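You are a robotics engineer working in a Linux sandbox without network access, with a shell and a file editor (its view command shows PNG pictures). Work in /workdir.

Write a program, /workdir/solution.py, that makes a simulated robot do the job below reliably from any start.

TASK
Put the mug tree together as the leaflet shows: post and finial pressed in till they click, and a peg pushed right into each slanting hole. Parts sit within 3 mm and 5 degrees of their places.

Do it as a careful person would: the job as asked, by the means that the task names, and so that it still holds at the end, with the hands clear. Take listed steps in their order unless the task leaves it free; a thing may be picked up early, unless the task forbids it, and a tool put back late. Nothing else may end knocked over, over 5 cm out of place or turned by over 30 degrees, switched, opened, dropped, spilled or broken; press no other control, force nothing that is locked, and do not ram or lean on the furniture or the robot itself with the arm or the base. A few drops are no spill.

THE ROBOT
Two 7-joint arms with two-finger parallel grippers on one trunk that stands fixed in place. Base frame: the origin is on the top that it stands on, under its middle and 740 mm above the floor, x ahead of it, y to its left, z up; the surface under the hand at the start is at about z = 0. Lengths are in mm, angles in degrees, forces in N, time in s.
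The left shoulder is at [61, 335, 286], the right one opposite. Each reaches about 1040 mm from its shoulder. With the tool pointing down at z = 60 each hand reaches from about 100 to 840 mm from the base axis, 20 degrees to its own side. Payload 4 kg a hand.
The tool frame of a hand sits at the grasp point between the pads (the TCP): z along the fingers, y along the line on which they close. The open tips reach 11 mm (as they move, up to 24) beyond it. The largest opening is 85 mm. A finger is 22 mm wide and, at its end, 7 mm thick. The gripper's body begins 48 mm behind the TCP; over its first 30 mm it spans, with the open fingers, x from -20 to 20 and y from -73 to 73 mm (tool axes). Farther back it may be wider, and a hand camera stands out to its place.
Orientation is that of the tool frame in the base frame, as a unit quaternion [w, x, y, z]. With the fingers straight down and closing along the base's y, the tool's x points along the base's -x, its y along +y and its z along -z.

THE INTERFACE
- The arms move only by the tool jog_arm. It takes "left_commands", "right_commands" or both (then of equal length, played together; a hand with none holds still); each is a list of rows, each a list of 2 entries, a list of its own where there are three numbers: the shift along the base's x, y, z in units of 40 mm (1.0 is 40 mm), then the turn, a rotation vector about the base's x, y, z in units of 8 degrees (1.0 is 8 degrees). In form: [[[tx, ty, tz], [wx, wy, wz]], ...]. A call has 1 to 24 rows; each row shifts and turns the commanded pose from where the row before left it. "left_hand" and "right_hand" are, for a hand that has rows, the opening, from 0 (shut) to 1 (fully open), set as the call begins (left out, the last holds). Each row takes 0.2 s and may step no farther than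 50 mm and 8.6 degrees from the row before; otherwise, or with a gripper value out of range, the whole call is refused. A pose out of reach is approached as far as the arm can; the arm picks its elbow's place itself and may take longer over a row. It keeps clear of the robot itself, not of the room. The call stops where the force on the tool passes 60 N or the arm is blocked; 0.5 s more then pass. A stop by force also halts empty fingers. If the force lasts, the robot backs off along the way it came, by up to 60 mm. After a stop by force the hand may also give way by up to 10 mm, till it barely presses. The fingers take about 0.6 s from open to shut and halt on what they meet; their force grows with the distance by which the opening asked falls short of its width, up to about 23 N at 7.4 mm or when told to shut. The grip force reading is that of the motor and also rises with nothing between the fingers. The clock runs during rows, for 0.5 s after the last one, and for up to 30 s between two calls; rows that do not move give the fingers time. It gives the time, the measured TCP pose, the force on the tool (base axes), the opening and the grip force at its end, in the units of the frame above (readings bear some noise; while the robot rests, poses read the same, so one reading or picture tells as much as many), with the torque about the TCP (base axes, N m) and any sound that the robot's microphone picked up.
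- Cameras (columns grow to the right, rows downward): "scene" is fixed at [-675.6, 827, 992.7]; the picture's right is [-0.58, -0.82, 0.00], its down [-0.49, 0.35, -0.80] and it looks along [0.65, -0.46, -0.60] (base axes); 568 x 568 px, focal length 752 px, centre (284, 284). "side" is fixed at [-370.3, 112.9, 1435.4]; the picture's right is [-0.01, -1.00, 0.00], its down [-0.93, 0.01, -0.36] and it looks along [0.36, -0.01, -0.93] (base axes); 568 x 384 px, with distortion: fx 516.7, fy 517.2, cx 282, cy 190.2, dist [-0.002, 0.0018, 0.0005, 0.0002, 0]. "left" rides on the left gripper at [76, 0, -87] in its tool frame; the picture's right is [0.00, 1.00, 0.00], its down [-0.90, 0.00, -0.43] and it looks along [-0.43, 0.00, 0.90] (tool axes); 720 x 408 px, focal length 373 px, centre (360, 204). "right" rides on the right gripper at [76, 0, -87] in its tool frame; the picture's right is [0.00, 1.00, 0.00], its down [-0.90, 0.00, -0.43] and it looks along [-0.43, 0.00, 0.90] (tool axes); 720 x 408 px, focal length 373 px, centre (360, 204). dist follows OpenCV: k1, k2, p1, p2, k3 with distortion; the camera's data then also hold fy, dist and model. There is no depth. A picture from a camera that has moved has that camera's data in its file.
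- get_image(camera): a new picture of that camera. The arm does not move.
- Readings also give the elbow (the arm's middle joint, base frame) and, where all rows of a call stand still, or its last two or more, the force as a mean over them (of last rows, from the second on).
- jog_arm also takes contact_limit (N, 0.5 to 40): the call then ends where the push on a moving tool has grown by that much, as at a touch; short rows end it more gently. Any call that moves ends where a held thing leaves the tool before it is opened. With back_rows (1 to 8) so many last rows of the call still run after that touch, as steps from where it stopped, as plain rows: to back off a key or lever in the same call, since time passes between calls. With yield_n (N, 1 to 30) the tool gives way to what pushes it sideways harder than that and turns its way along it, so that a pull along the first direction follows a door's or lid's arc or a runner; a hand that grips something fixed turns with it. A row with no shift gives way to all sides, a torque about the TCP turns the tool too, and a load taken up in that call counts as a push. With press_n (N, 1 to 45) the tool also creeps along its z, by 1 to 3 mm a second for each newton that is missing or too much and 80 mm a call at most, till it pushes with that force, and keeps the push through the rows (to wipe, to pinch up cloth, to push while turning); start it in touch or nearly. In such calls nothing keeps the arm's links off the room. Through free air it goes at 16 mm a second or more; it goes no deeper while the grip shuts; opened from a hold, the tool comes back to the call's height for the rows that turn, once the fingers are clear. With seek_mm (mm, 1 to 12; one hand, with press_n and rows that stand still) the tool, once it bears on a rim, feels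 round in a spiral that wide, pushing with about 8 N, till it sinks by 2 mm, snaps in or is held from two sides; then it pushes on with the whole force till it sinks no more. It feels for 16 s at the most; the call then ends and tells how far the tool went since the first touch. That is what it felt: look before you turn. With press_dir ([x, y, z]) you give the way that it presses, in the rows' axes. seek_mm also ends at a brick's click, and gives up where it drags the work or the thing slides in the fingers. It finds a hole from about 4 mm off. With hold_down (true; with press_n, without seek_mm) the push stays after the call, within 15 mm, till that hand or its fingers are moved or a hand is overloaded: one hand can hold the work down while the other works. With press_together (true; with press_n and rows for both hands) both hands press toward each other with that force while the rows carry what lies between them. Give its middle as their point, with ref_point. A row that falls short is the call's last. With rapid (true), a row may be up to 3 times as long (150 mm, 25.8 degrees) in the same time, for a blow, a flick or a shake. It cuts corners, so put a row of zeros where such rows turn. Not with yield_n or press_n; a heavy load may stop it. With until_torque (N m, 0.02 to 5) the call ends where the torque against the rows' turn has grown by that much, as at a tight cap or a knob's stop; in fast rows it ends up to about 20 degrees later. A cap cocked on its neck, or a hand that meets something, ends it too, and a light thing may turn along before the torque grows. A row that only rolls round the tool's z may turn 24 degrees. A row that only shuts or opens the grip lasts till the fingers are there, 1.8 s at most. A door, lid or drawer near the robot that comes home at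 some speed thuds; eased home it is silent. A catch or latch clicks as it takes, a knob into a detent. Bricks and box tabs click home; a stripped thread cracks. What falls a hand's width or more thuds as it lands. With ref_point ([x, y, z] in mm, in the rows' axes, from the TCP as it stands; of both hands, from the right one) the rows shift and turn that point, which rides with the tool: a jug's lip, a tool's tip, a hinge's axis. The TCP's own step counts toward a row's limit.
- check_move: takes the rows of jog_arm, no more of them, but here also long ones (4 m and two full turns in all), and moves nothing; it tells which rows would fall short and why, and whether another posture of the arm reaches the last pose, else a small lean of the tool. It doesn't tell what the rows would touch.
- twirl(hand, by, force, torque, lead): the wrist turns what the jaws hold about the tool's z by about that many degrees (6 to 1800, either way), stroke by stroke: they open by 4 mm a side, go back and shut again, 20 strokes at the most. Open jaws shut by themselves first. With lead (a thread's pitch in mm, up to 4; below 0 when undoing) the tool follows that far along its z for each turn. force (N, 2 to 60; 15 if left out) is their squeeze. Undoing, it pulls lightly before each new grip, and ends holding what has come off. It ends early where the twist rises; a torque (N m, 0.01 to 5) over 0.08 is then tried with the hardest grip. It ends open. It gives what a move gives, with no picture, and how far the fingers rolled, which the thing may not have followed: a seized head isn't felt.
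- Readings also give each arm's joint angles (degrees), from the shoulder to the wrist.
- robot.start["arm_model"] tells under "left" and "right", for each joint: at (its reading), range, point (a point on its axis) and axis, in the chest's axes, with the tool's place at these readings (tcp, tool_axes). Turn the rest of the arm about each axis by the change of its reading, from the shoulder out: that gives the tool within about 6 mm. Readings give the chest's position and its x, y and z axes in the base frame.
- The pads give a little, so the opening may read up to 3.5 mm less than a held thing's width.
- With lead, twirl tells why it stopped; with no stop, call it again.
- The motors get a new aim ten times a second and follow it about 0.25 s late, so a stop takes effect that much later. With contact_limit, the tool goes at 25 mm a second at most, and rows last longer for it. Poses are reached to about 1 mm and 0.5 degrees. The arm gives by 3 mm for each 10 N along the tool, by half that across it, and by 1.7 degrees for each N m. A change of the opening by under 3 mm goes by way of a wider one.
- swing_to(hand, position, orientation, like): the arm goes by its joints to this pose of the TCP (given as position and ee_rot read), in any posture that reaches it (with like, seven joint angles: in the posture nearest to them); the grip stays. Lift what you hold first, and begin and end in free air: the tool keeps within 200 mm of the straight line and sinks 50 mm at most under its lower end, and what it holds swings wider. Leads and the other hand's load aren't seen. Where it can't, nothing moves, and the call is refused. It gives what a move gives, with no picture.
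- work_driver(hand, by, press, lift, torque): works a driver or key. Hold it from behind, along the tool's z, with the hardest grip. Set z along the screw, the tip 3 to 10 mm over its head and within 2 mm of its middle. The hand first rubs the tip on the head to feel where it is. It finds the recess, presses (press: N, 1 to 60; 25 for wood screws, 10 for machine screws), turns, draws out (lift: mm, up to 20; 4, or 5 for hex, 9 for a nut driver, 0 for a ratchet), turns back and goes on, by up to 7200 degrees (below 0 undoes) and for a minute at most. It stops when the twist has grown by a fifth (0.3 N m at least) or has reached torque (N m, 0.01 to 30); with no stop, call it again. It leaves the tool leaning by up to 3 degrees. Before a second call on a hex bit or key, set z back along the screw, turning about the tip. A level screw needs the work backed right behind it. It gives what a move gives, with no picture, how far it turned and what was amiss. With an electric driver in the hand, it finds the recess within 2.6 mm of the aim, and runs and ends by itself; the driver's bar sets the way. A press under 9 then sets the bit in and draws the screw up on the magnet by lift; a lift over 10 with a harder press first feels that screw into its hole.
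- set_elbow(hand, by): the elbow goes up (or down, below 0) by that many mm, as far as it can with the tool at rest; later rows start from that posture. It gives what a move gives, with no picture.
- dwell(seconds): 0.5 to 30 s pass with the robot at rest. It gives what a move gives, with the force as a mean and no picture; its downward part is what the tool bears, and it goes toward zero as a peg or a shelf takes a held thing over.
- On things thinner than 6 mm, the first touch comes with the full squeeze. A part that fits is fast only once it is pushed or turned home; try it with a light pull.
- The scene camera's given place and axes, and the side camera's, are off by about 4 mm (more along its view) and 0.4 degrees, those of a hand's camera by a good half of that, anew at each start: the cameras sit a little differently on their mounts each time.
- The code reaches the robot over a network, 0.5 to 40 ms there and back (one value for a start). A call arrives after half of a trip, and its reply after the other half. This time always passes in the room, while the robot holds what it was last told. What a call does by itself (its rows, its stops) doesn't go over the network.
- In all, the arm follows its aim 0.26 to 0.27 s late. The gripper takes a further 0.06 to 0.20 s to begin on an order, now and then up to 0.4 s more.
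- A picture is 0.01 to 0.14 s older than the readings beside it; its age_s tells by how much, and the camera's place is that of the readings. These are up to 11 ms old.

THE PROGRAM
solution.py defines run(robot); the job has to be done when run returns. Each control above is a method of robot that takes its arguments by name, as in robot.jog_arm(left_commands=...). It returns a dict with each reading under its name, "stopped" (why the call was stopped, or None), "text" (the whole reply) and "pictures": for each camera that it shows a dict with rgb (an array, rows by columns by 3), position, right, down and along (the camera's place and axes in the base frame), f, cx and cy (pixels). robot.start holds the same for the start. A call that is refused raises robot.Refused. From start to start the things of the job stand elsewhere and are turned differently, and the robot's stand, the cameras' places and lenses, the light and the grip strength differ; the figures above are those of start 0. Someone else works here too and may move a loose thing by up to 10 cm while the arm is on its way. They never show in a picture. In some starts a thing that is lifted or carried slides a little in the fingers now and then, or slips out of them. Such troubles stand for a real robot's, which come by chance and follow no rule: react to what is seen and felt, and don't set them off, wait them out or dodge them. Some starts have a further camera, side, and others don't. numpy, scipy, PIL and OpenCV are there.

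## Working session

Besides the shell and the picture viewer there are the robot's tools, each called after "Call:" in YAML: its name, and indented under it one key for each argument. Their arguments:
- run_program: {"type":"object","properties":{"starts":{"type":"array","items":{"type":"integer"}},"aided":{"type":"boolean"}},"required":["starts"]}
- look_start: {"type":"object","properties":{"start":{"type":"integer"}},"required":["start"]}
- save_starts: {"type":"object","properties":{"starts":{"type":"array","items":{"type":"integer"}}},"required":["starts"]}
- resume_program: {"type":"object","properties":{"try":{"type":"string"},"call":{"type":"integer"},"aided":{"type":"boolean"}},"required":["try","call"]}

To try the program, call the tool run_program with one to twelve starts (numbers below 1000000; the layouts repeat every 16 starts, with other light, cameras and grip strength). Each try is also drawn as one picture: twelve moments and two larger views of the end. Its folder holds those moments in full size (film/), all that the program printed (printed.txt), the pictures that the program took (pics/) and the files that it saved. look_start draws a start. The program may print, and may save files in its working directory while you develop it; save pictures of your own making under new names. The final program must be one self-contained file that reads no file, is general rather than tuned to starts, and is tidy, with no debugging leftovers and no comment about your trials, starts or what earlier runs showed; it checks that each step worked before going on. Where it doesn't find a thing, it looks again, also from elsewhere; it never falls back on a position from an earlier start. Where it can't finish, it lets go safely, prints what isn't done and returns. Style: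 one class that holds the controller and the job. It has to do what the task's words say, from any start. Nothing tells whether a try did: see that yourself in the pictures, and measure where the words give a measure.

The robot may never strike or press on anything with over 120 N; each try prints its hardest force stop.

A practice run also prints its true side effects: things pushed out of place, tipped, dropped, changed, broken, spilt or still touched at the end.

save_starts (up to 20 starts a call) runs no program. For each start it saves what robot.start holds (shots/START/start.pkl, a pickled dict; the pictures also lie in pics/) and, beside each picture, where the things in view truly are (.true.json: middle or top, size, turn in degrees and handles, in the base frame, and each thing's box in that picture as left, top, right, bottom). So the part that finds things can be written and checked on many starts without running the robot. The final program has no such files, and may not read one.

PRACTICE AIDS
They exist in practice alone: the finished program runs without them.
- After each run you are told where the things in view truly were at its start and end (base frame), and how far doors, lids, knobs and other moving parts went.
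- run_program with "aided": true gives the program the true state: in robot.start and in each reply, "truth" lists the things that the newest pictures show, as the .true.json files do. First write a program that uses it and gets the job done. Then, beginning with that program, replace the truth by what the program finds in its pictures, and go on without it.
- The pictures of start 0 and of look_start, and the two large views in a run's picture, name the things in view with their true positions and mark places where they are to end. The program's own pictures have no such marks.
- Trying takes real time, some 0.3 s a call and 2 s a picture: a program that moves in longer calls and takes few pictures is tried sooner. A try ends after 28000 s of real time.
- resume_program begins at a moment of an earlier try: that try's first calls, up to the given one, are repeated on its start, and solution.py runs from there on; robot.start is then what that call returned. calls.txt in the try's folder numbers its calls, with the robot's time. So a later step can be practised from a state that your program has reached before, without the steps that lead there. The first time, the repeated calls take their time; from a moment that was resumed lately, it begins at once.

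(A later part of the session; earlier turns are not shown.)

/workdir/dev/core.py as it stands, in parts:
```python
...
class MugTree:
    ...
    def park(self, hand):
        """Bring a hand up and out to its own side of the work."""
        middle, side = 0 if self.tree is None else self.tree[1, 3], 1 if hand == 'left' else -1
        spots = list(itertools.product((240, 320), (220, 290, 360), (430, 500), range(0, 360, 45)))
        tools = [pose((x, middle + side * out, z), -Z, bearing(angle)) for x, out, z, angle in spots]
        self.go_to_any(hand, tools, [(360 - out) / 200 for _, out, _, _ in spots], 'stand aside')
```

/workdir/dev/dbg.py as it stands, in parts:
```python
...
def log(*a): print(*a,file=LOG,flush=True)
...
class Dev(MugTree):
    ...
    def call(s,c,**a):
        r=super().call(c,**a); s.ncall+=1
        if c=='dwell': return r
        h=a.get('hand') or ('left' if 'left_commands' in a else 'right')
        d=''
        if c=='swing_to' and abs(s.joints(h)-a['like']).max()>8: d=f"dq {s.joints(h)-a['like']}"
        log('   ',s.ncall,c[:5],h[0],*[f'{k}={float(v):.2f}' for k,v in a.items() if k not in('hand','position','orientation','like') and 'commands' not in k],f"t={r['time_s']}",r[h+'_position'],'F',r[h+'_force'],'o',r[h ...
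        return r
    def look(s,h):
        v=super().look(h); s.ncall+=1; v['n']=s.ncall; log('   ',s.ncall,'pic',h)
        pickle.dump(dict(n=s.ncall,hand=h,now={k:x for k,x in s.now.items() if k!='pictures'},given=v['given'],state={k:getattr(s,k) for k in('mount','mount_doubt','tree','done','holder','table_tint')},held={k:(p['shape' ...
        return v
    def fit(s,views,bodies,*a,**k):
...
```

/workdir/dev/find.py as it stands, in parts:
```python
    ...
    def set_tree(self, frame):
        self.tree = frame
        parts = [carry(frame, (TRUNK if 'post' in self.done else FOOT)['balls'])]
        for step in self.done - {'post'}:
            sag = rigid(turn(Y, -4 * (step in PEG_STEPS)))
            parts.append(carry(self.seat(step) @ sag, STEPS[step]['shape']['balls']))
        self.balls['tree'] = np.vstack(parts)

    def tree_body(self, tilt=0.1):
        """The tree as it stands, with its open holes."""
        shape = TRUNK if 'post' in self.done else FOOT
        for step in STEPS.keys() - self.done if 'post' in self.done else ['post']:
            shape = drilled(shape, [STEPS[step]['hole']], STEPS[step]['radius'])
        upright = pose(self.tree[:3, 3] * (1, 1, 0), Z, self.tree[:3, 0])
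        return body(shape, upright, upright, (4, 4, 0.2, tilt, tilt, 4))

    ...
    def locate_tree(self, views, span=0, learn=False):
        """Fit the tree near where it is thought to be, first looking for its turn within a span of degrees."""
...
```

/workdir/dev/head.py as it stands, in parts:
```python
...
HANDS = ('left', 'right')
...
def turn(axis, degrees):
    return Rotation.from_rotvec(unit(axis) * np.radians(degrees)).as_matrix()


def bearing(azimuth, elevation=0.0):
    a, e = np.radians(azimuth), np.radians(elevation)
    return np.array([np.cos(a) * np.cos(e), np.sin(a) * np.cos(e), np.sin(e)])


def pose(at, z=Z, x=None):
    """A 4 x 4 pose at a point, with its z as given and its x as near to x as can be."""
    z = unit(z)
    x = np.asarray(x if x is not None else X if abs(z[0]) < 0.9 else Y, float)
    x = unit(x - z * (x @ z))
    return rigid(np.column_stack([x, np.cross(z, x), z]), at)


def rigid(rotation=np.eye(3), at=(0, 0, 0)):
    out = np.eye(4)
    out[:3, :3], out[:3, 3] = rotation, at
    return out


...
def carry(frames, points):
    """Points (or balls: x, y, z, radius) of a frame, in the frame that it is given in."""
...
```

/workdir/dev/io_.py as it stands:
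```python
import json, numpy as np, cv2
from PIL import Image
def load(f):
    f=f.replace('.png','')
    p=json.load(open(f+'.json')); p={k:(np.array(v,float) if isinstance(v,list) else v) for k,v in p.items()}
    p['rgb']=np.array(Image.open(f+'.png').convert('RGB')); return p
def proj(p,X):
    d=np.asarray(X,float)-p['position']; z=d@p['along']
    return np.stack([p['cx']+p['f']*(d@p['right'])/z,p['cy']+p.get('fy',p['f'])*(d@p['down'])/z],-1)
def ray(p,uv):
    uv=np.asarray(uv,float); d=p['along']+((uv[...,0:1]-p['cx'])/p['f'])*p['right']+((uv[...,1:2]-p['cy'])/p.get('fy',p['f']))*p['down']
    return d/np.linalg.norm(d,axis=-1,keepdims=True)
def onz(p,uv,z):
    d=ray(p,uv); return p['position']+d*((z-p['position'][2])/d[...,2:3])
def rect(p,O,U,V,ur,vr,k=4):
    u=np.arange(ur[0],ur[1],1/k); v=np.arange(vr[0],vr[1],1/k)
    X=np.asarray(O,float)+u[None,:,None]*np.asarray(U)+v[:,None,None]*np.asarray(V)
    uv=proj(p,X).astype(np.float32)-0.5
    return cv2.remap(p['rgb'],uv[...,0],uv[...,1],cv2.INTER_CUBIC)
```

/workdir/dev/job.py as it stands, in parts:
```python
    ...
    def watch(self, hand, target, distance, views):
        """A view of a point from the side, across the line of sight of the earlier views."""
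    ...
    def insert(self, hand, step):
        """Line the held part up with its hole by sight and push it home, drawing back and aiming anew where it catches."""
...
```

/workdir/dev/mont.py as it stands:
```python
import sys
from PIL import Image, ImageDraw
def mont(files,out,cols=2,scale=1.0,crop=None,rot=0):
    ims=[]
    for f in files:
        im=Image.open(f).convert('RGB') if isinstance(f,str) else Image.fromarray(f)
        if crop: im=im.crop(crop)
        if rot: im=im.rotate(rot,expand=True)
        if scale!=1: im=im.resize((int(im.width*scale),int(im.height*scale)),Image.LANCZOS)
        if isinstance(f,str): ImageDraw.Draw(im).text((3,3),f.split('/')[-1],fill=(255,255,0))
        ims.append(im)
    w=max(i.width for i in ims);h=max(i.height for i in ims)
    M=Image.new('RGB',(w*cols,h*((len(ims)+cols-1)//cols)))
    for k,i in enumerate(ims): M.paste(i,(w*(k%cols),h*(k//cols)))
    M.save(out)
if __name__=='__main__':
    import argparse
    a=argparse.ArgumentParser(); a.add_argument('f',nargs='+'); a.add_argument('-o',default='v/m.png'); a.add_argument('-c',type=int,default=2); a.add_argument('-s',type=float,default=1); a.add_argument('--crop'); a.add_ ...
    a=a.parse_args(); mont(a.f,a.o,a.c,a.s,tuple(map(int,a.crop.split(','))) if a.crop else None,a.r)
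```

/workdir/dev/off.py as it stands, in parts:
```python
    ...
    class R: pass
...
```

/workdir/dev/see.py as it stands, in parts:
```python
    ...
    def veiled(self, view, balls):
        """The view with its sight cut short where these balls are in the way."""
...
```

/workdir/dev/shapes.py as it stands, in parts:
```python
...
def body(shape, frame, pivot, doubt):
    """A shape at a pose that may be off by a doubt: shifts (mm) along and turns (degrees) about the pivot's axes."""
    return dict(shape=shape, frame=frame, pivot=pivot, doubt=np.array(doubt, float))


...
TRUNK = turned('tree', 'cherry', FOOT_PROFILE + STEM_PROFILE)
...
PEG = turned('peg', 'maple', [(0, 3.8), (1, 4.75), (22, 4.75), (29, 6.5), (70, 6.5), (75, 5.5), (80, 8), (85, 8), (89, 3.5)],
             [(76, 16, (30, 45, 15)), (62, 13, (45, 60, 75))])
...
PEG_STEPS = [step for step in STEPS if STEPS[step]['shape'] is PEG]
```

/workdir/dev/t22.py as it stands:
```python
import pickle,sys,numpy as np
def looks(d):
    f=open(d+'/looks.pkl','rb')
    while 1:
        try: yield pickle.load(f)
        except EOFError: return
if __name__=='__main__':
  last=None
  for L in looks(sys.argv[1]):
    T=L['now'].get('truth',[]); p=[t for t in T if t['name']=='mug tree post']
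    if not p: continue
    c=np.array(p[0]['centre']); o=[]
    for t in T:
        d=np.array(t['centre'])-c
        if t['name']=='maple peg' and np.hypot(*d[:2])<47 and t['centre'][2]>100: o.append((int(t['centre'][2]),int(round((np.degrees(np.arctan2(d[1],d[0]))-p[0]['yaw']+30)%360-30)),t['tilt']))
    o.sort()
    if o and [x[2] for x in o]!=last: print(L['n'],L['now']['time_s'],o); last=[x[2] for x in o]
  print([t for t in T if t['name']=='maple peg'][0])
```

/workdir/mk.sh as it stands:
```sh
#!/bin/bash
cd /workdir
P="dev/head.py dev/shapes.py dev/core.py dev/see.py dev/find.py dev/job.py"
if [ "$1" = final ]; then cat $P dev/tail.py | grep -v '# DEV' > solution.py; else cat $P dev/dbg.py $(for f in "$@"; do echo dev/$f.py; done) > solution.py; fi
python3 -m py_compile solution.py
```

Call:
resume_program:
  try: "022_start0"
  call: 42
  aided: true

```text
start 0: the program ran to its end; ended at 144 s after 24 calls; force stops 0; side effects: none; picture: runs/024_start0/film.png
truly, at the start (base frame, mm): mug tree foot middle [175.0, 17.0, 11.0], turned 95.0 degrees; maple peg middle [3.0, 221.0, 45.0], turned -81.0 degrees; maple peg middle [11.0, 167.0, 45.0], turned -81.0 degrees; maple peg middle [57.0, 229.0, 45.0], turned -81.0 degrees; maple peg middle [65.0, 176.0, 45.0], turned -81.0 degrees; maple peg middle [111.0, 238.0, 45.0], turned -81.0 degrees; maple peg middle [120.0, 184.0, 45.0], turned -81.0 degrees; mug tree post middle [232.0, -262.0, 120.0], turned 161.0 degrees; maple finial middle [0.0, -144.0, 24.0], turned -46.0 degrees; leaflet middle [447.0, 570.0, 133.0], turned -90.0 degrees; leaflet middle [427.0, -17.0, 133.0], turned -83.0 degrees; yellow pen blank middle [255.0, 420.0, 40.0], turned -90.0 degrees; end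 bushing middle [207.0, 420.0, 27.0], turned -90.0 degrees; purple pen blank middle [255.0, 720.0, 44.0], turned -90.0 degrees; right peg board middle [183.0, 420.0, 20.0], turned -90.0 degrees; black spacer middle [159.0, 420.0, 25.0], turned -90.0 degrees
truly, at the end (base frame, mm): mug tree foot middle [175.0, 17.0, 11.0], turned 95.0 degrees; maple peg middle [3.0, 221.0, 45.0], turned -81.0 degrees; maple peg middle [11.0, 167.0, 45.0], turned -81.0 degrees; maple peg middle [57.0, 229.0, 45.0], turned -81.0 degrees; maple peg middle [65.0, 176.0, 45.0], turned -81.0 degrees; maple peg middle [111.0, 238.0, 45.0], turned -81.0 degrees; maple peg middle [120.0, 184.0, 45.0], turned -81.0 degrees; mug tree post middle [232.0, -262.0, 120.0], turned 161.0 degrees; maple finial middle [0.0, -144.0, 24.0], turned -46.0 degrees; leaflet middle [427.0, -17.0, 133.0], turned -83.0 degrees; post board middle [128.0, -130.0, 9.0], turned -90.0 degrees; dowel board middle [61.0, 202.0, 9.0], turned -81.0 degrees; knurled mandrel nut middle [198.0, 345.0, 8.0], turned -90.0 degrees; yellow pen blank middle [255.0, 420.0, 40.0], turned -90.0 degrees; end bushing middle [207.0, 420.0, 27.0], turned -90.0 degrees; right peg board middle [183.0, 420.0, 20.0], turned -90.0 degrees
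```

```bash
cd /workdir && python3 dev/mont.py runs/024_start0/pics/*.png -c 2 -s 1 -o /tmp/m.png
```

```text
(no output)
```

View /tmp/m.png

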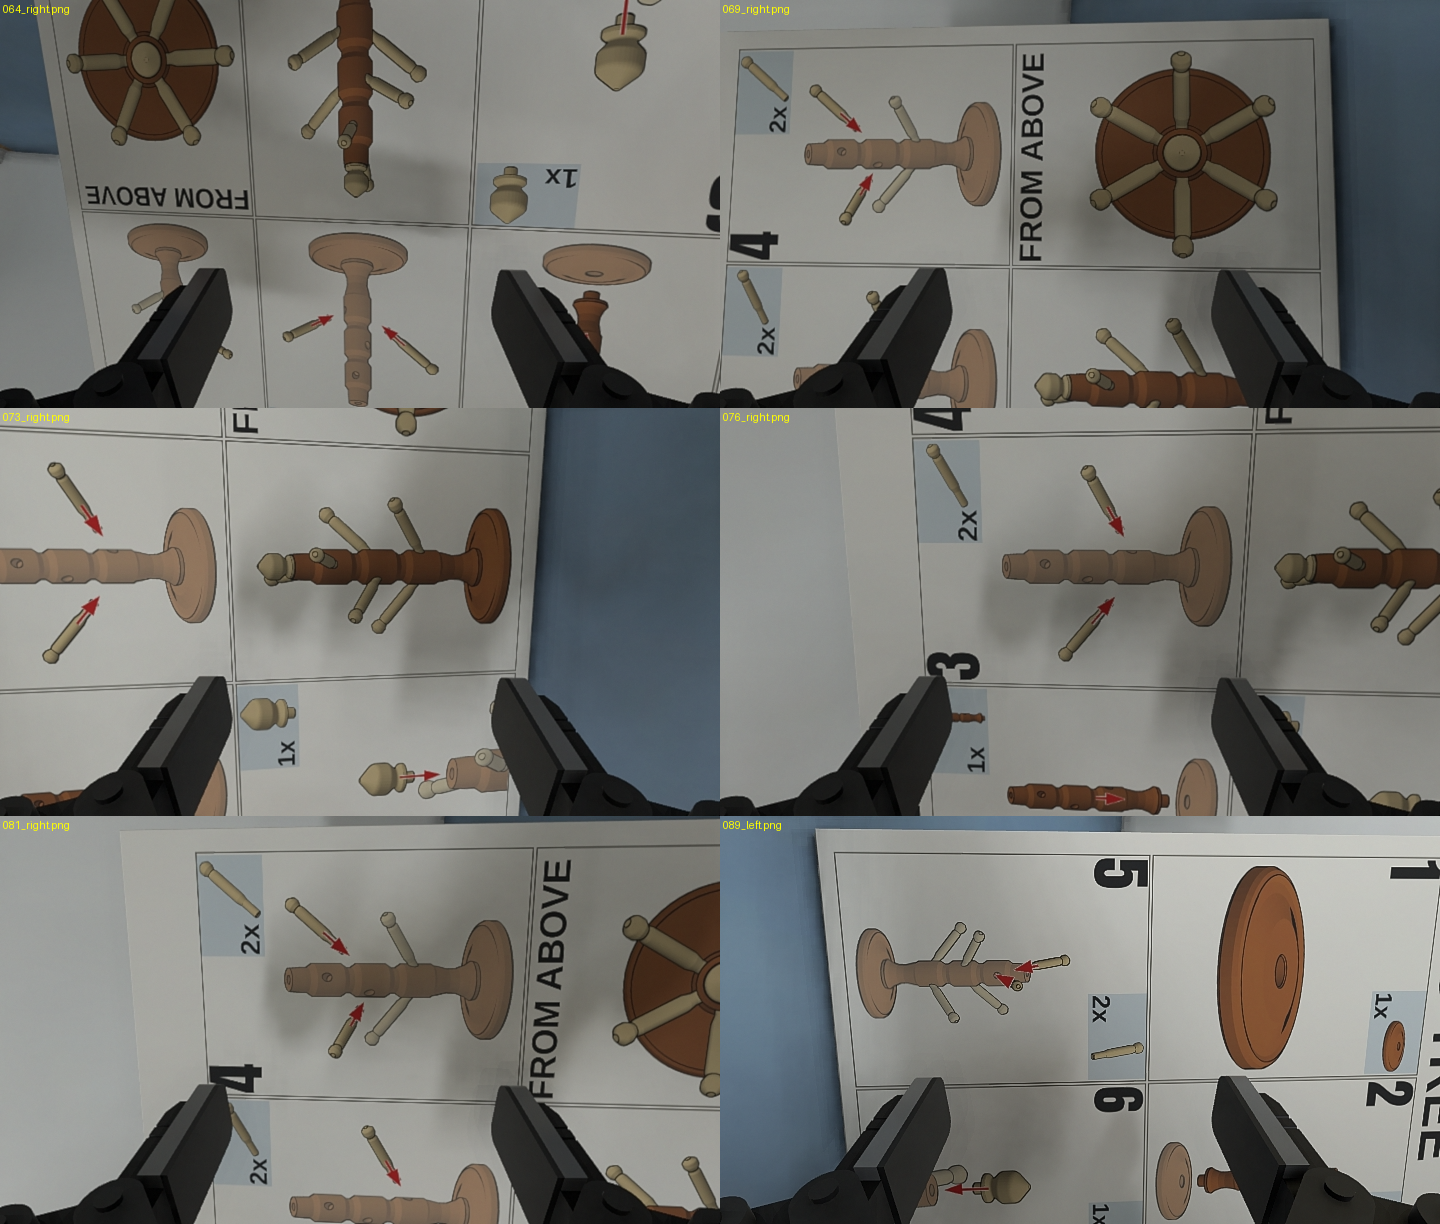

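```bash
cd /workdir && cat > dev/t23.py <<'E'
from off import *
from io_ import rect
a=np.radians(27); R=Rotation.from_euler('z',7,degrees=True).as_matrix()
n=R@[-np.cos(a),0,np.sin(a)]; up=R@[np.sin(a),0,np.cos(a)]; rt=R@[0,-1,0]; c=np.array([427,-17,133.])
D='/workdir/runs/024_start0/pics/'
ims=[rect(load(D+'073_right'),c,rt,-up,(-10,110),(0,150),6),rect(load(D+'069_right'),c,rt,-up,(95,215),(0,150),6),rect(load(D+'076_right'),c,rt,-up,(-10,110),(-130,20),6)]
cv2.imwrite('/tmp/m.png',np.hstack(ims)[...,::-1]); pickle.dump(ims,open('/tmp/leaf.pkl','wb'))
E
python3 dev/t23.py
```

```text
(no output)
```

View /tmp/m.png

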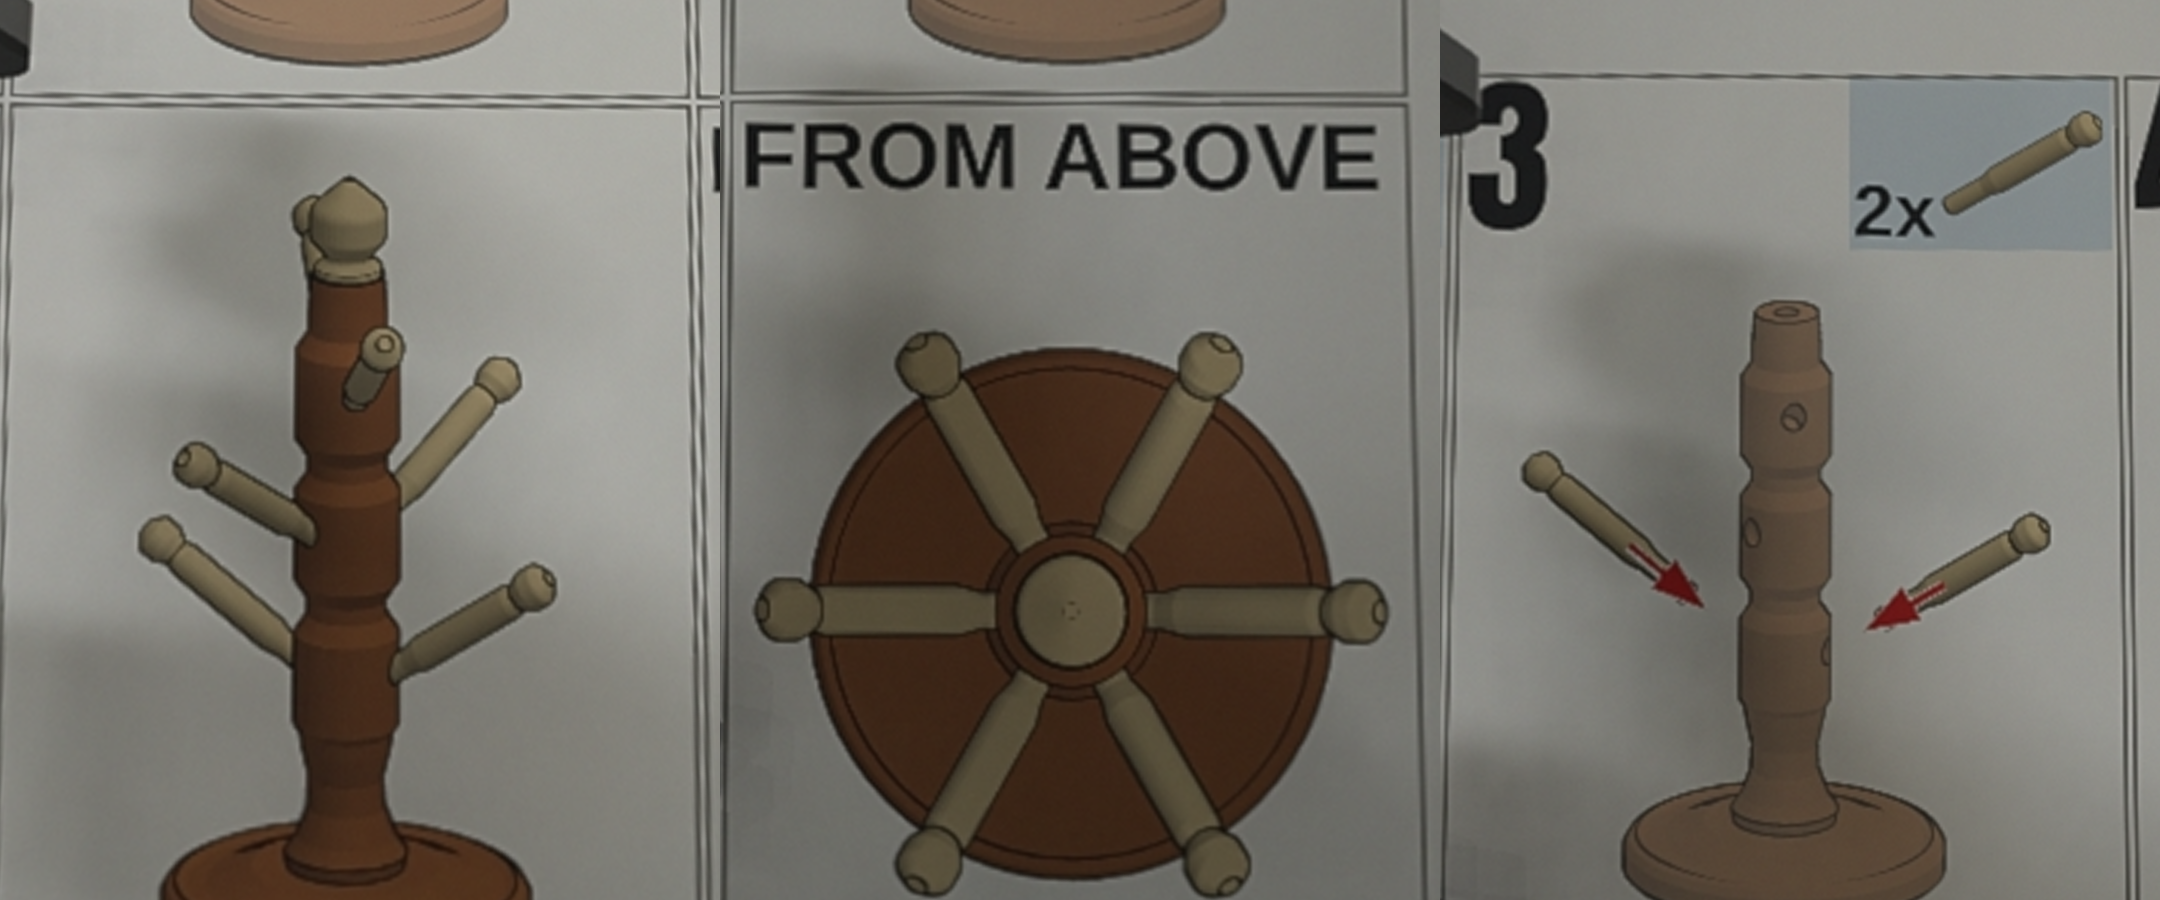

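```bash
cd /workdir && cat > dev/e8.py <<'E'
RESUME='/workdir/runs/022_start0/ck491.gz'
def joint(s,views,steps):
    B=[dict(s.tree_body(0.05),doubt=np.array((2,2,.2,.05,.05,.01)))]
    for st in steps:
        seat=s.seat(st)@rigid(turn(Y,-5)); B.append(body(PEG,seat,seat,(1,1,1,3,3,.01)))
    s.quiet=1; vs=[s.veiled(v,carry(s.tree,TRUNK['balls'])*(1,1,1,0.9)) for v in views]; fr,sh=s.fit(vs,B[1:],(4,3,1.5,0.8,0.8)); s.quiet=0
    for st,F,h,k in zip(steps,fr,sh,range(9)):
        R=np.linalg.inv(s.seat(st))@F
        log('P',f"{s.now['time_s']:.0f}",st,R[:3,3].round(2),np.degrees(R[:2,2]).round(2),f'ang {np.degrees(np.arccos(R[2,2])):.2f} sh {h:.2f} sd',s.dbg['sd'][15+7*k:17+7*k])
    log('T',[(t['centre'][2],t['yaw'],t['tilt']) for t in s.now['truth'] if t['name']=='maple peg'])
def assemble(s):
    s.done.add('finial'); s.loose={}; s.balls={k:v for k,v in s.balls.items() if k in('mast','tree')}
    s.set_tree(pose((177.3,18.5,0),Z,bearing(14)))
    views=[]
    for h in HANDS:
        for z in (130,210,170):
            views.append(s.watch(h,s.tree[:3,3]+z*Z,270,views[-2:]))
        s.park(h)
    yaw=s.tree[:3,0]; s.locate_tree(views,learn=True); s.set_tree(pose(s.tree[:3,3],Z,yaw))
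    joint(s,views,PEG_STEPS)
    v=[]
    for h in HANDS: v.append(s.watch(h,s.tree[:3,3]+170*Z,300,v))
    for k in range(8):
        joint(s,[s.look(h) for h in HANDS],PEG_STEPS); s.call('dwell',seconds=(1,1,3,10,30,30,30,1)[k])
Dev.assemble=assemble
E
./mk.sh res e8
```

```text
(no output)
```

Call:
resume_program:
  try: "022_start0"
  call: 550
  aided: true

```text
start 0: the program ran to its end; ended at 1052 s after 70 calls; force stops 0; side effects: none; picture: runs/025_start0/film.png
truly, at the start (base frame, mm): mug tree foot middle [175.0, 17.0, 11.0], turned 95.0 degrees; maple peg middle [3.0, 221.0, 45.0], turned -81.0 degrees; maple peg middle [11.0, 167.0, 45.0], turned -81.0 degrees; maple peg middle [57.0, 229.0, 45.0], turned -81.0 degrees; maple peg middle [65.0, 176.0, 45.0], turned -81.0 degrees; maple peg middle [111.0, 238.0, 45.0], turned -81.0 degrees; maple peg middle [120.0, 184.0, 45.0], turned -81.0 degrees; mug tree post middle [232.0, -262.0, 120.0], turned 161.0 degrees; maple finial middle [0.0, -144.0, 24.0], turned -46.0 degrees; leaflet middle [447.0, 570.0, 133.0], turned -90.0 degrees; leaflet middle [427.0, -17.0, 133.0], turned -83.0 degrees; yellow pen blank middle [255.0, 420.0, 40.0], turned -90.0 degrees; end bushing middle [207.0, 420.0, 27.0], turned -90.0 degrees; purple pen blank middle [255.0, 720.0, 44.0], turned -90.0 degrees; right peg board middle [183.0, 420.0, 20.0], turned -90.0 degrees; black spacer middle [159.0, 420.0, 25.0], turned -90.0 degrees
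truly, at the end (base frame, mm): mug tree foot middle [176.0, 18.0, 11.0], turned -32.0 degrees; maple peg middle [207.0, -13.0, 219.0], turned -126.0 degrees; maple peg middle [165.0, -24.0, 165.0], turned 138.0 degrees; maple peg middle [148.0, 51.0, 219.0], turned -165.0 degrees; maple peg middle [135.0, 7.0, 111.0], turned -102.0 degrees; maple peg middle [191.0, 59.0, 165.0], turned 101.0 degrees; maple peg middle [218.0, 30.0, 111.0], turned 98.0 degrees; mug tree post middle [176.0, 18.0, 126.0], turned 13.0 degrees; maple finial middle [176.0, 18.0, 260.0], turned -6.0 degrees; leaflet middle [427.0, -17.0, 133.0], turned -83.0 degrees; post board middle [128.0, -130.0, 9.0], turned -90.0 degrees; knurled mandrel nut middle [198.0, 345.0, 8.0], turned -90.0 degrees; dowel board middle [61.0, 202.0, 9.0], turned -81.0 degrees; yellow pen blank middle [255.0, 420.0, 40.0], turned -90.0 degrees; end bushing middle [207.0, 420.0, 27.0], turned -90.0 degrees; black spacer middle [159.0, 420.0, 25.0], turned -90.0 degrees
```

```bash
cd /workdir; d=$(ls -d runs/*|tail -1); grep '^[PT] ' $d/log.txt | head -7;  grep '^P ' $d/log.txt | tail -n +7 | sort -s -k3,5 | cut -c1-80; grep '^T ' $d/log.txt | tail -8
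```

```text
P 907 lower peg 1 [ 0.47  0.54 -0.07] [-4.79 -2.85] ang 5.58 sh 0.76 sd [0.22 0.12]
P 907 lower peg 2 [ 0.46 -0.07  0.28] [-4.8  -0.56] ang 4.84 sh 0.83 sd [0.21 0.16]
P 907 middle peg 1 [ 0.51 -0.71 -0.03] [-4.89  3.38] ang 5.96 sh 0.77 sd [0.15 0.13]
P 907 middle peg 2 [ 0.19 -0.02 -0.14] [-4.42 -0.28] ang 4.44 sh 0.74 sd [0.24 0.13]
P 907 upper peg 1 [ 0.23 -0.46  0.31] [-4.86  3.51] ang 6.00 sh 0.75 sd [0.24 0.11]
P 907 upper peg 2 [ 0.46 -0.04 -0.23] [-4.15 -0.9 ] ang 4.25 sh 0.85 sd [0.18 0.11]
T [(219.0, -126.0, 59), (165.0, 138.0, 60), (219.0, -165.0, 60), (111.0, -102.0, 60), (165.0, 101.0, 60), (111.0, 98.0, 60)]
P 921 lower peg 1 [0.25 0.45 0.24] [-4.85 -2.7 ] ang 5.56 sh 0.84 sd [0.49 0.18]
P 926 lower peg 1 [0.26 0.55 0.22] [-4.86 -2.74] ang 5.59 sh 0.85 sd [0.49 0.17]
P 930 lower peg 1 [0.26 0.54 0.27] [-4.87 -2.76] ang 5.61 sh 0.85 sd [0.5  0.18]
P 936 lower peg 1 [0.24 0.49 0.24] [-4.84 -2.71] ang 5.56 sh 0.86 sd [0.49 0.17]
P 950 lower peg 1 [0.26 0.57 0.24] [-4.87 -2.74] ang 5.60 sh 0.85 sd [0.49 0.17]
P 983 lower peg 1 [0.26 0.5  0.26] [-4.86 -2.72] ang 5.58 sh 0.85 sd [0.49 0.17]
P 1016 lower peg 1 [0.25 0.5  0.21] [-4.87 -2.68] ang 5.56 sh 0.85 sd [0.49 0.17
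P 1050 lower peg 1 [0.25 0.48 0.28] [-4.86 -2.72] ang 5.58 sh 0.85 sd [0.49 0.18
P 921 lower peg 2 [0.54 0.01 0.31] [-4.9  -0.69] ang 4.95 sh 0.86 sd [0.33 0.34]
P 926 lower peg 2 [ 0.4  -0.02  0.34] [-4.77 -0.68] ang 4.83 sh 0.86 sd [0.34 0.
P 930 lower peg 2 [ 0.48 -0.04  0.33] [-4.83 -0.63] ang 4.88 sh 0.86 sd [0.33 0.
P 936 lower peg 2 [ 0.41 -0.04  0.33] [-4.78 -0.64] ang 4.83 sh 0.84 sd [0.34 0.
P 950 lower peg 2 [0.44 0.   0.34] [-4.8 -0.7] ang 4.86 sh 0.84 sd [0.34 0.34]
P 983 lower peg 2 [ 0.54 -0.06  0.33] [-4.87 -0.6 ] ang 4.91 sh 0.85 sd [0.34 0.
P 1016 lower peg 2 [ 0.46 -0.03  0.33] [-4.85 -0.71] ang 4.91 sh 0.85 sd [0.33 0
P 1050 lower peg 2 [0.52 0.03 0.32] [-4.84 -0.71] ang 4.90 sh 0.86 sd [0.34 0.33
P 921 middle peg 1 [ 0.1  -0.01  0.08] [-4.71  3.29] ang 5.76 sh 0.72 sd [0.3  0
P 926 middle peg 1 [ 0.05 -0.01  0.11] [-4.67  3.32] ang 5.74 sh 0.73 sd [0.3  0
P 930 middle peg 1 [ 0.19 -0.14 -0.01] [-4.76  3.4 ] ang 5.86 sh 0.74 sd [0.32 0
P 936 middle peg 1 [ 0.17 -0.17  0.05] [-4.75  3.42] ang 5.86 sh 0.77 sd [0.27 0
P 950 middle peg 1 [ 0.21 -0.28 -0.01] [-4.77  3.51] ang 5.93 sh 0.79 sd [0.28 0
P 983 middle peg 1 [ 0.08 -0.08  0.1 ] [-4.71  3.36] ang 5.80 sh 0.71 sd [0.28 0
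P 1016 middle peg 1 [ 0.08 -0.03  0.21] [-4.7   3.35] ang 5.79 sh 0.76 sd [0.29 
P 1050 middle peg 1 [ 0.29 -0.28  0.01] [-4.86  3.52] ang 6.01 sh 0.74 sd [0.27 
P 921 middle peg 2 [ 0.42 -0.06 -0.08] [-4.66 -0.24] ang 4.67 sh 0.74 sd [0.7  0
P 926 middle peg 2 [ 0.44 -0.01 -0.01] [-4.72 -0.21] ang 4.73 sh 0.72 sd [0.7  0
P 930 middle peg 2 [ 0.45 -0.07 -0.07] [-4.69 -0.18] ang 4.70 sh 0.73 sd [0.7  0
P 936 middle peg 2 [ 0.39  0.03 -0.08] [-4.68 -0.18] ang 4.68 sh 0.73 sd [0.72 0
P 950 middle peg 2 [ 0.44 -0.05 -0.03] [-4.7  -0.29] ang 4.72 sh 0.74 sd [0.7  0
P 983 middle peg 2 [ 0.44  0.01 -0.14] [-4.69 -0.12] ang 4.70 sh 0.75 sd [0.72 0
P 1016 middle peg 2 [ 0.42 -0.05  0.01] [-4.72 -0.27] ang 4.74 sh 0.74 sd [0.7  
P 1050 middle peg 2 [ 0.43 -0.03 -0.11] [-4.67 -0.19] ang 4.68 sh 0.73 sd [0.7  
P 921 upper peg 1 [0.34 0.06 0.04] [-4.94  1.89] ang 5.30 sh 0.80 sd [0.77 0.24]
P 926 upper peg 1 [0.35 0.05 0.03] [-4.93  1.66] ang 5.21 sh 0.79 sd [0.8  0.24]
P 930 upper peg 1 [0.3  0.05 0.03] [-4.9   1.91] ang 5.27 sh 0.81 sd [0.77 0.24]
P 936 upper peg 1 [0.35 0.06 0.02] [-4.94  1.85] ang 5.28 sh 0.80 sd [0.78 0.24]
P 950 upper peg 1 [0.36 0.06 0.03] [-4.94  1.89] ang 5.30 sh 0.80 sd [0.78 0.24]
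P 983 upper peg 1 [0.34 0.06 0.02] [-4.93  1.92] ang 5.30 sh 0.80 sd [0.77 0.24]
P 1016 upper peg 1 [0.33 0.06 0.02] [-4.92  1.74] ang 5.22 sh 0.81 sd [0.79 0.24
P 1050 upper peg 1 [0.36 0.06 0.02] [-4.94  1.89] ang 5.30 sh 0.80 sd [0.77 0.24
P 921 upper peg 2 [ 0.38 -0.08 -0.09] [-4.29 -1.12] ang 4.44 sh 0.87 sd [0.2  0.
P 926 upper peg 2 [ 0.36 -0.05 -0.06] [-4.29 -1.11] ang 4.43 sh 0.87 sd [0.2  0.
P 930 upper peg 2 [ 0.38 -0.14 -0.09] [-4.29 -1.09] ang 4.43 sh 0.87 sd [0.2  0.
P 936 upper peg 2 [ 0.33 -0.06 -0.06] [-4.26 -1.11] ang 4.41 sh 0.87 sd [0.2  0.
P 950 upper peg 2 [ 0.33 -0.07 -0.07] [-4.27 -1.11] ang 4.41 sh 0.88 sd [0.2  0.
P 983 upper peg 2 [ 0.32 -0.07 -0.09] [-4.24 -1.14] ang 4.40 sh 0.88 sd [0.2  0.
P 1016 upper peg 2 [ 0.31 -0.06 -0.07] [-4.26 -1.09] ang 4.40 sh 0.87 sd [0.21 0
P 1050 upper peg 2 [ 0.32 -0.09 -0.07] [-4.26 -1.13] ang 4.41 sh 0.87 sd [0.2  0
T [(219.0, -126.0, 59), (165.0, 138.0, 60), (219.0, -165.0, 60), (111.0, -102.0, 60), (165.0, 101.0, 60), (111.0, 98.0, 60)]
T [(219.0, -126.0, 59), (165.0, 138.0, 60), (219.0, -165.0, 60), (111.0, -102.0, 60), (165.0, 101.0, 60), (111.0, 98.0, 60)]
T [(219.0, -126.0, 59), (165.0, 138.0, 60), (219.0, -165.0, 60), (111.0, -102.0, 60), (165.0, 101.0, 60), (111.0, 98.0, 60)]
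T [(219.0, -126.0, 59), (165.0, 138.0, 60), (219.0, -165.0, 60), (111.0, -102.0, 60), (165.0, 101.0, 60), (111.0, 98.0, 60)]
T [(219.0, -126.0, 59), (165.0, 138.0, 60), (219.0, -165.0, 60), (111.0, -102.0, 60), (165.0, 101.0, 60), (111.0, 98.0, 60)]
T [(219.0, -126.0, 59), (165.0, 138.0, 60), (219.0, -165.0, 60), (111.0, -102.0, 60), (165.0, 101.0, 60), (111.0, 98.0, 60)]
T [(219.0, -126.0, 59), (165.0, 138.0, 60), (219.0, -165.0, 60), (111.0, -102.0, 60), (165.0, 101.0, 60), (111.0, 98.0, 60)]
T [(219.0, -126.0, 59), (165.0, 138.0, 60), (219.0, -165.0, 60), (111.0, -102.0, 60), (165.0, 101.0, 60), (111.0, 98.0, 60)]
```

```bash
cd /workdir && cat > dev/t24.py <<'E'
import sys; sys.path.insert(0,'/workdir/dev')
from t22 import *
def roll(t,az):
    d=np.radians(t['yaw']-az); return np.degrees(np.arctan2(np.sin(d),-np.cos(d)/np.cos(np.radians(t['tilt']))))
if __name__=='__main__':
  last=None
  for L in looks(sys.argv[1]):
    T=L['now'].get('truth',[]); p=[t for t in T if t['name']=='mug tree post']
    if not p: continue
    c=np.array(p[0]['centre']); o={}
    for t in T:
        d=np.array(t['centre'])-c
        if t['name']=='maple peg' and np.hypot(*d[:2])<47 and t['centre'][2]>100:
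            az=np.degrees(np.arctan2(d[1],d[0])); k=int(round((az-p[0]['yaw'])/60))%6
            o[(0,2,4,1,3,5)[k]]=f"{t['tilt']}/{(roll(t,p[0]['yaw']+60*k)+15)%30-15:+3.0f}"
    row=' '.join(o.get(k,'      ') for k in range(6))
    if o and row!=last: print(f"{L['n']:4d} {L['now']['time_s']:5.0f} {'H' if L['state']['holder'] else ' '} {'P' if L['held'] else ' '} yaw {p[0]['yaw']:5.0f}",row); last=row
E
python3 dev/t24.py runs/022_start0; awk '$1>=110 && $1<=162' runs/022_start0/log.txt | cut -c1-120 | grep '^    '
```

```text
 150   284 H P yaw   -62 56/ +5                                   
 152   285 H P yaw   -62 55/ +5                                   
 156   289 H   yaw   -62 58/ +2                                   
 196   370 H P yaw   103 59/ -0                                   
 220   391 H P yaw   103 59/ -0 55/ +7                            
 226   396 H   yaw   103 59/ -0 59/ +5                            
 237   421     yaw   103 59/ -0 59/ +8                            
 260   461 H P yaw  -136 58/ -2 59/+11                            
 265   465 H P yaw  -136 58/ -2 59/+12                            
 284   481 H P yaw  -136 58/ -2 60/+14 56/-10                     
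 290   486 H   yaw  -136 58/ -2 60/+14 59/-12                     
 301   512     yaw  -135 59/ -2 60/+14 60/-14                     
 323   550 H P yaw    89 60/ -6 61/-15 61/-14                     
 347   571 H P yaw    89 60/ -8 61/-15 61/-14 55/+10              
 353   576 H   yaw    89 60/ -8 61/-15 61/-14 59/ +2              
 363   597     yaw    89 60/-10 60/-14 60/-15 58/ +2              
 385   634 H P yaw   167 60/-12 60/+14 60/-15 58/ +2              
 411   656 H P yaw   167 60/-12 60/+14 60/-15 58/ +2 55/ -8       
 417   661 H   yaw   167 60/-12 60/+14 60/-15 58/ +2 58/ -3       
 428   686     yaw   167 60/-12 60/+14 60/-15 58/ +3 59/ -4       
 450   724 H P yaw    14 60/-12 60/+14 59/+15 59/ +5 58/ -9       
 453   726 H P yaw    14 60/-12 60/+14 59/+15 59/ +5 59/ -8       
 458   731 H P yaw    14 60/-12 60/+14 60/-15 59/ +7 59/ -9       
 479   748 H P yaw    14 60/-12 60/+14 60/-15 59/ +8 59/-12 55/ +7
 485   753 H   yaw    14 60/-12 60/+14 60/-15 59/ +8 59/-13 59/ +6
 496   776     yaw    14 60/-12 60/+14 60/-15 60/+12 60/-13 60/+12
 540   836     yaw    14 60/-12 60/+14 60/-15 60/+13 60/-13 60/+12
    111 pic right
    112 swing r t=236.9 [249.0, 118.2, 299.8] F [-0.5, -0.4, -1.0] o 14.8 q [27, 24, -18, 97, -44, 65, 18]  
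    113 swing r t=240.8 [258.0, -123.9, 197.9] F [1.1, 1.1, 0.1] o 14.8 q [16, 25, -3, 112, -25, 75, 79]  
    114 jog_a l left_hand=0.52 t=241.9 [319.8, 377.4, 430.1] F [-0.5, -0.7, -0.2] o 44.4 q [-11, -7, 0, 90, 0, 96, -34] 
    115 swing l t=247.1 [175.3, 17.2, 299.3] F [0.6, 0.2, -0.1] o 44.4 q [66, 5, -4, 103, 0, 72, -121]  
    117 pic left
    118 jog_a l contact_limit=8.00 t=251.2 [175.3, 16.7, 244.1] F [0.1, 0.0, -0.3] o 44.4 q [66, 8, -4, 110, 1, 62, -120
    119 jog_a l left_hand=0.00 t=252.9 [175.1, 16.6, 244.2] F [0.0, -0.1, -0.5] o 28.9 q [66, 8, -4, 110, 1, 62, -120]  
    120 jog_a l t=253.6 [175.3, 16.7, 246.4] F [0.5, -0.6, -3.1] o 28.9 q [66, 8, -4, 110, 1, 62, -120]  
    121 jog_a l t=259.0 [175.0, 17.0, 246.9] F [-0.6, -0.1, -2.1] o 28.9 q [50, 9, -22, 110, 4, 62, 63]  
    122 jog_a l t=259.9 [175.1, 17.0, 247.3] F [-0.4, 0.2, -1.7] o 28.9 q [48, 9, -24, 110, 4, 62, 78]  
    123 jog_a l t=260.6 [175.4, 16.7, 244.4] F [0.1, 0.2, -1.6] o 28.9 q [48, 9, -24, 110, 4, 62, 78]  
    124 jog_a l press_n=8.00 hold_down=1.00 t=262.2 [175.8, 17.1, 244.2] F [-0.2, 3.4, 8.6] o 28.9 q [48, 9, -24, 110, 4
    126 pic left
    127 swing r t=265.0 [226.0, -76.0, 158.7] F [-0.5, 0.0, -0.7] o 14.8 q [24, 28, -2, 117, -32, 65, 78]  
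    129 pic right
    131 pic left
    132 jog_a r contact_limit=6.00 t=269.1 [215.5, -57.7, 144.4] F [0.0, -0.2, 0.1] o 14.8 q [27, 30, -4, 118, -34, 61, 
    134 pic right
    136 pic left
    137 jog_a r t=272.6 [214.8, -59.2, 143.4] F [-0.1, 0.1, 0.0] o 14.8 q [26, 30, -4, 118, -35, 60, 78]  
    139 jog_a r t=274.5 [213.8, -56.4, 141.6] F [-0.6, -0.1, -0.2] o 14.8 q [27, 30, -4, 118, -35, 60, 78]  
    140 jog_a r t=275.4 [212.1, -55.0, 140.3] F [0.9, 0.8, 0.1] o 14.8 q [27, 30, -4, 119, -35, 59, 78]  
    141 jog_a r t=276.4 [211.0, -52.3, 137.8] F [-0.3, 0.5, -0.2] o 14.8 q [27, 30, -4, 119, -36, 59, 78]  
    142 jog_a r t=277.3 [211.0, -50.1, 136.8] F [-0.1, -0.2, -0.3] o 14.8 q [27, 31, -4, 119, -36, 58, 77]  
    143 jog_a r t=278.2 [209.1, -48.5, 134.5] F [-0.9, -1.3, -0.6] o 14.8 q [28, 31, -5, 119, -36, 58, 78]  
    144 jog_a r t=279.2 [207.8, -46.8, 132.9] F [0.2, -0.6, 0.8] o 14.8 q [28, 31, -5, 119, -36, 57, 77]  
    145 jog_a r t=280.1 [206.9, -44.1, 131.0] F [-0.8, -0.1, -0.8] o 14.8 q [28, 31, -5, 119, -36, 57, 77]  
    146 jog_a r t=281.1 [206.5, -42.9, 130.2] F [0.7, -3.2, 1.9] o 14.8 q [28, 31, -5, 119, -37, 57, 77]  
    147 jog_a r t=282.0 [206.8, -42.6, 130.0] F [4.0, -8.1, 6.6] o 14.8 q [28, 31, -5, 119, -37, 57, 77]  
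    148 jog_a r t=282.7 [206.3, -43.2, 130.2] F [0.4, -0.4, -0.3] o 14.8 q [28, 31, -5, 119, -37, 57, 77]  
    150 pic right
    152 pic left
    153 jog_a r right_hand=0.35 t=286.4 [206.0, -43.4, 131.3] F [-0.4, 0.4, 0.1] o 30.2 q [28, 31, -5, 119, -37, 57, 77]
    154 jog_a r t=287.9 [237.5, -59.5, 173.6] F [-0.6, 0.0, 0.3] o 30.2 q [25, 27, -3, 113, -32, 67, 74]  
    156 pic left
    158 pic right
    159 jog_a l left_hand=0.52 t=291.4 [175.5, 16.8, 239.9] F [-0.3, -0.8, 0.5] o 44.1 q [48, 9, -24, 111, 5, 61, 78]  
    160 jog_a l t=292.9 [175.0, 17.5, 295.4] F [-0.4, -0.1, -0.6] o 44.1 q [47, 6, -25, 103, 3, 71, 80]  
    161 swing l t=296.4 [320.3, 377.3, 429.8] F [0.0, -0.3, -1.0] o 44.1 q [-5, -7, 5, 90, 0, 96, 100]  
    162 swing r t=298.9 [319.8, -343.2, 430.2] F [0.1, -0.4, 0.1] o 30.2 q [-2, -7, 1, 91, 0, 96, 93]  
```

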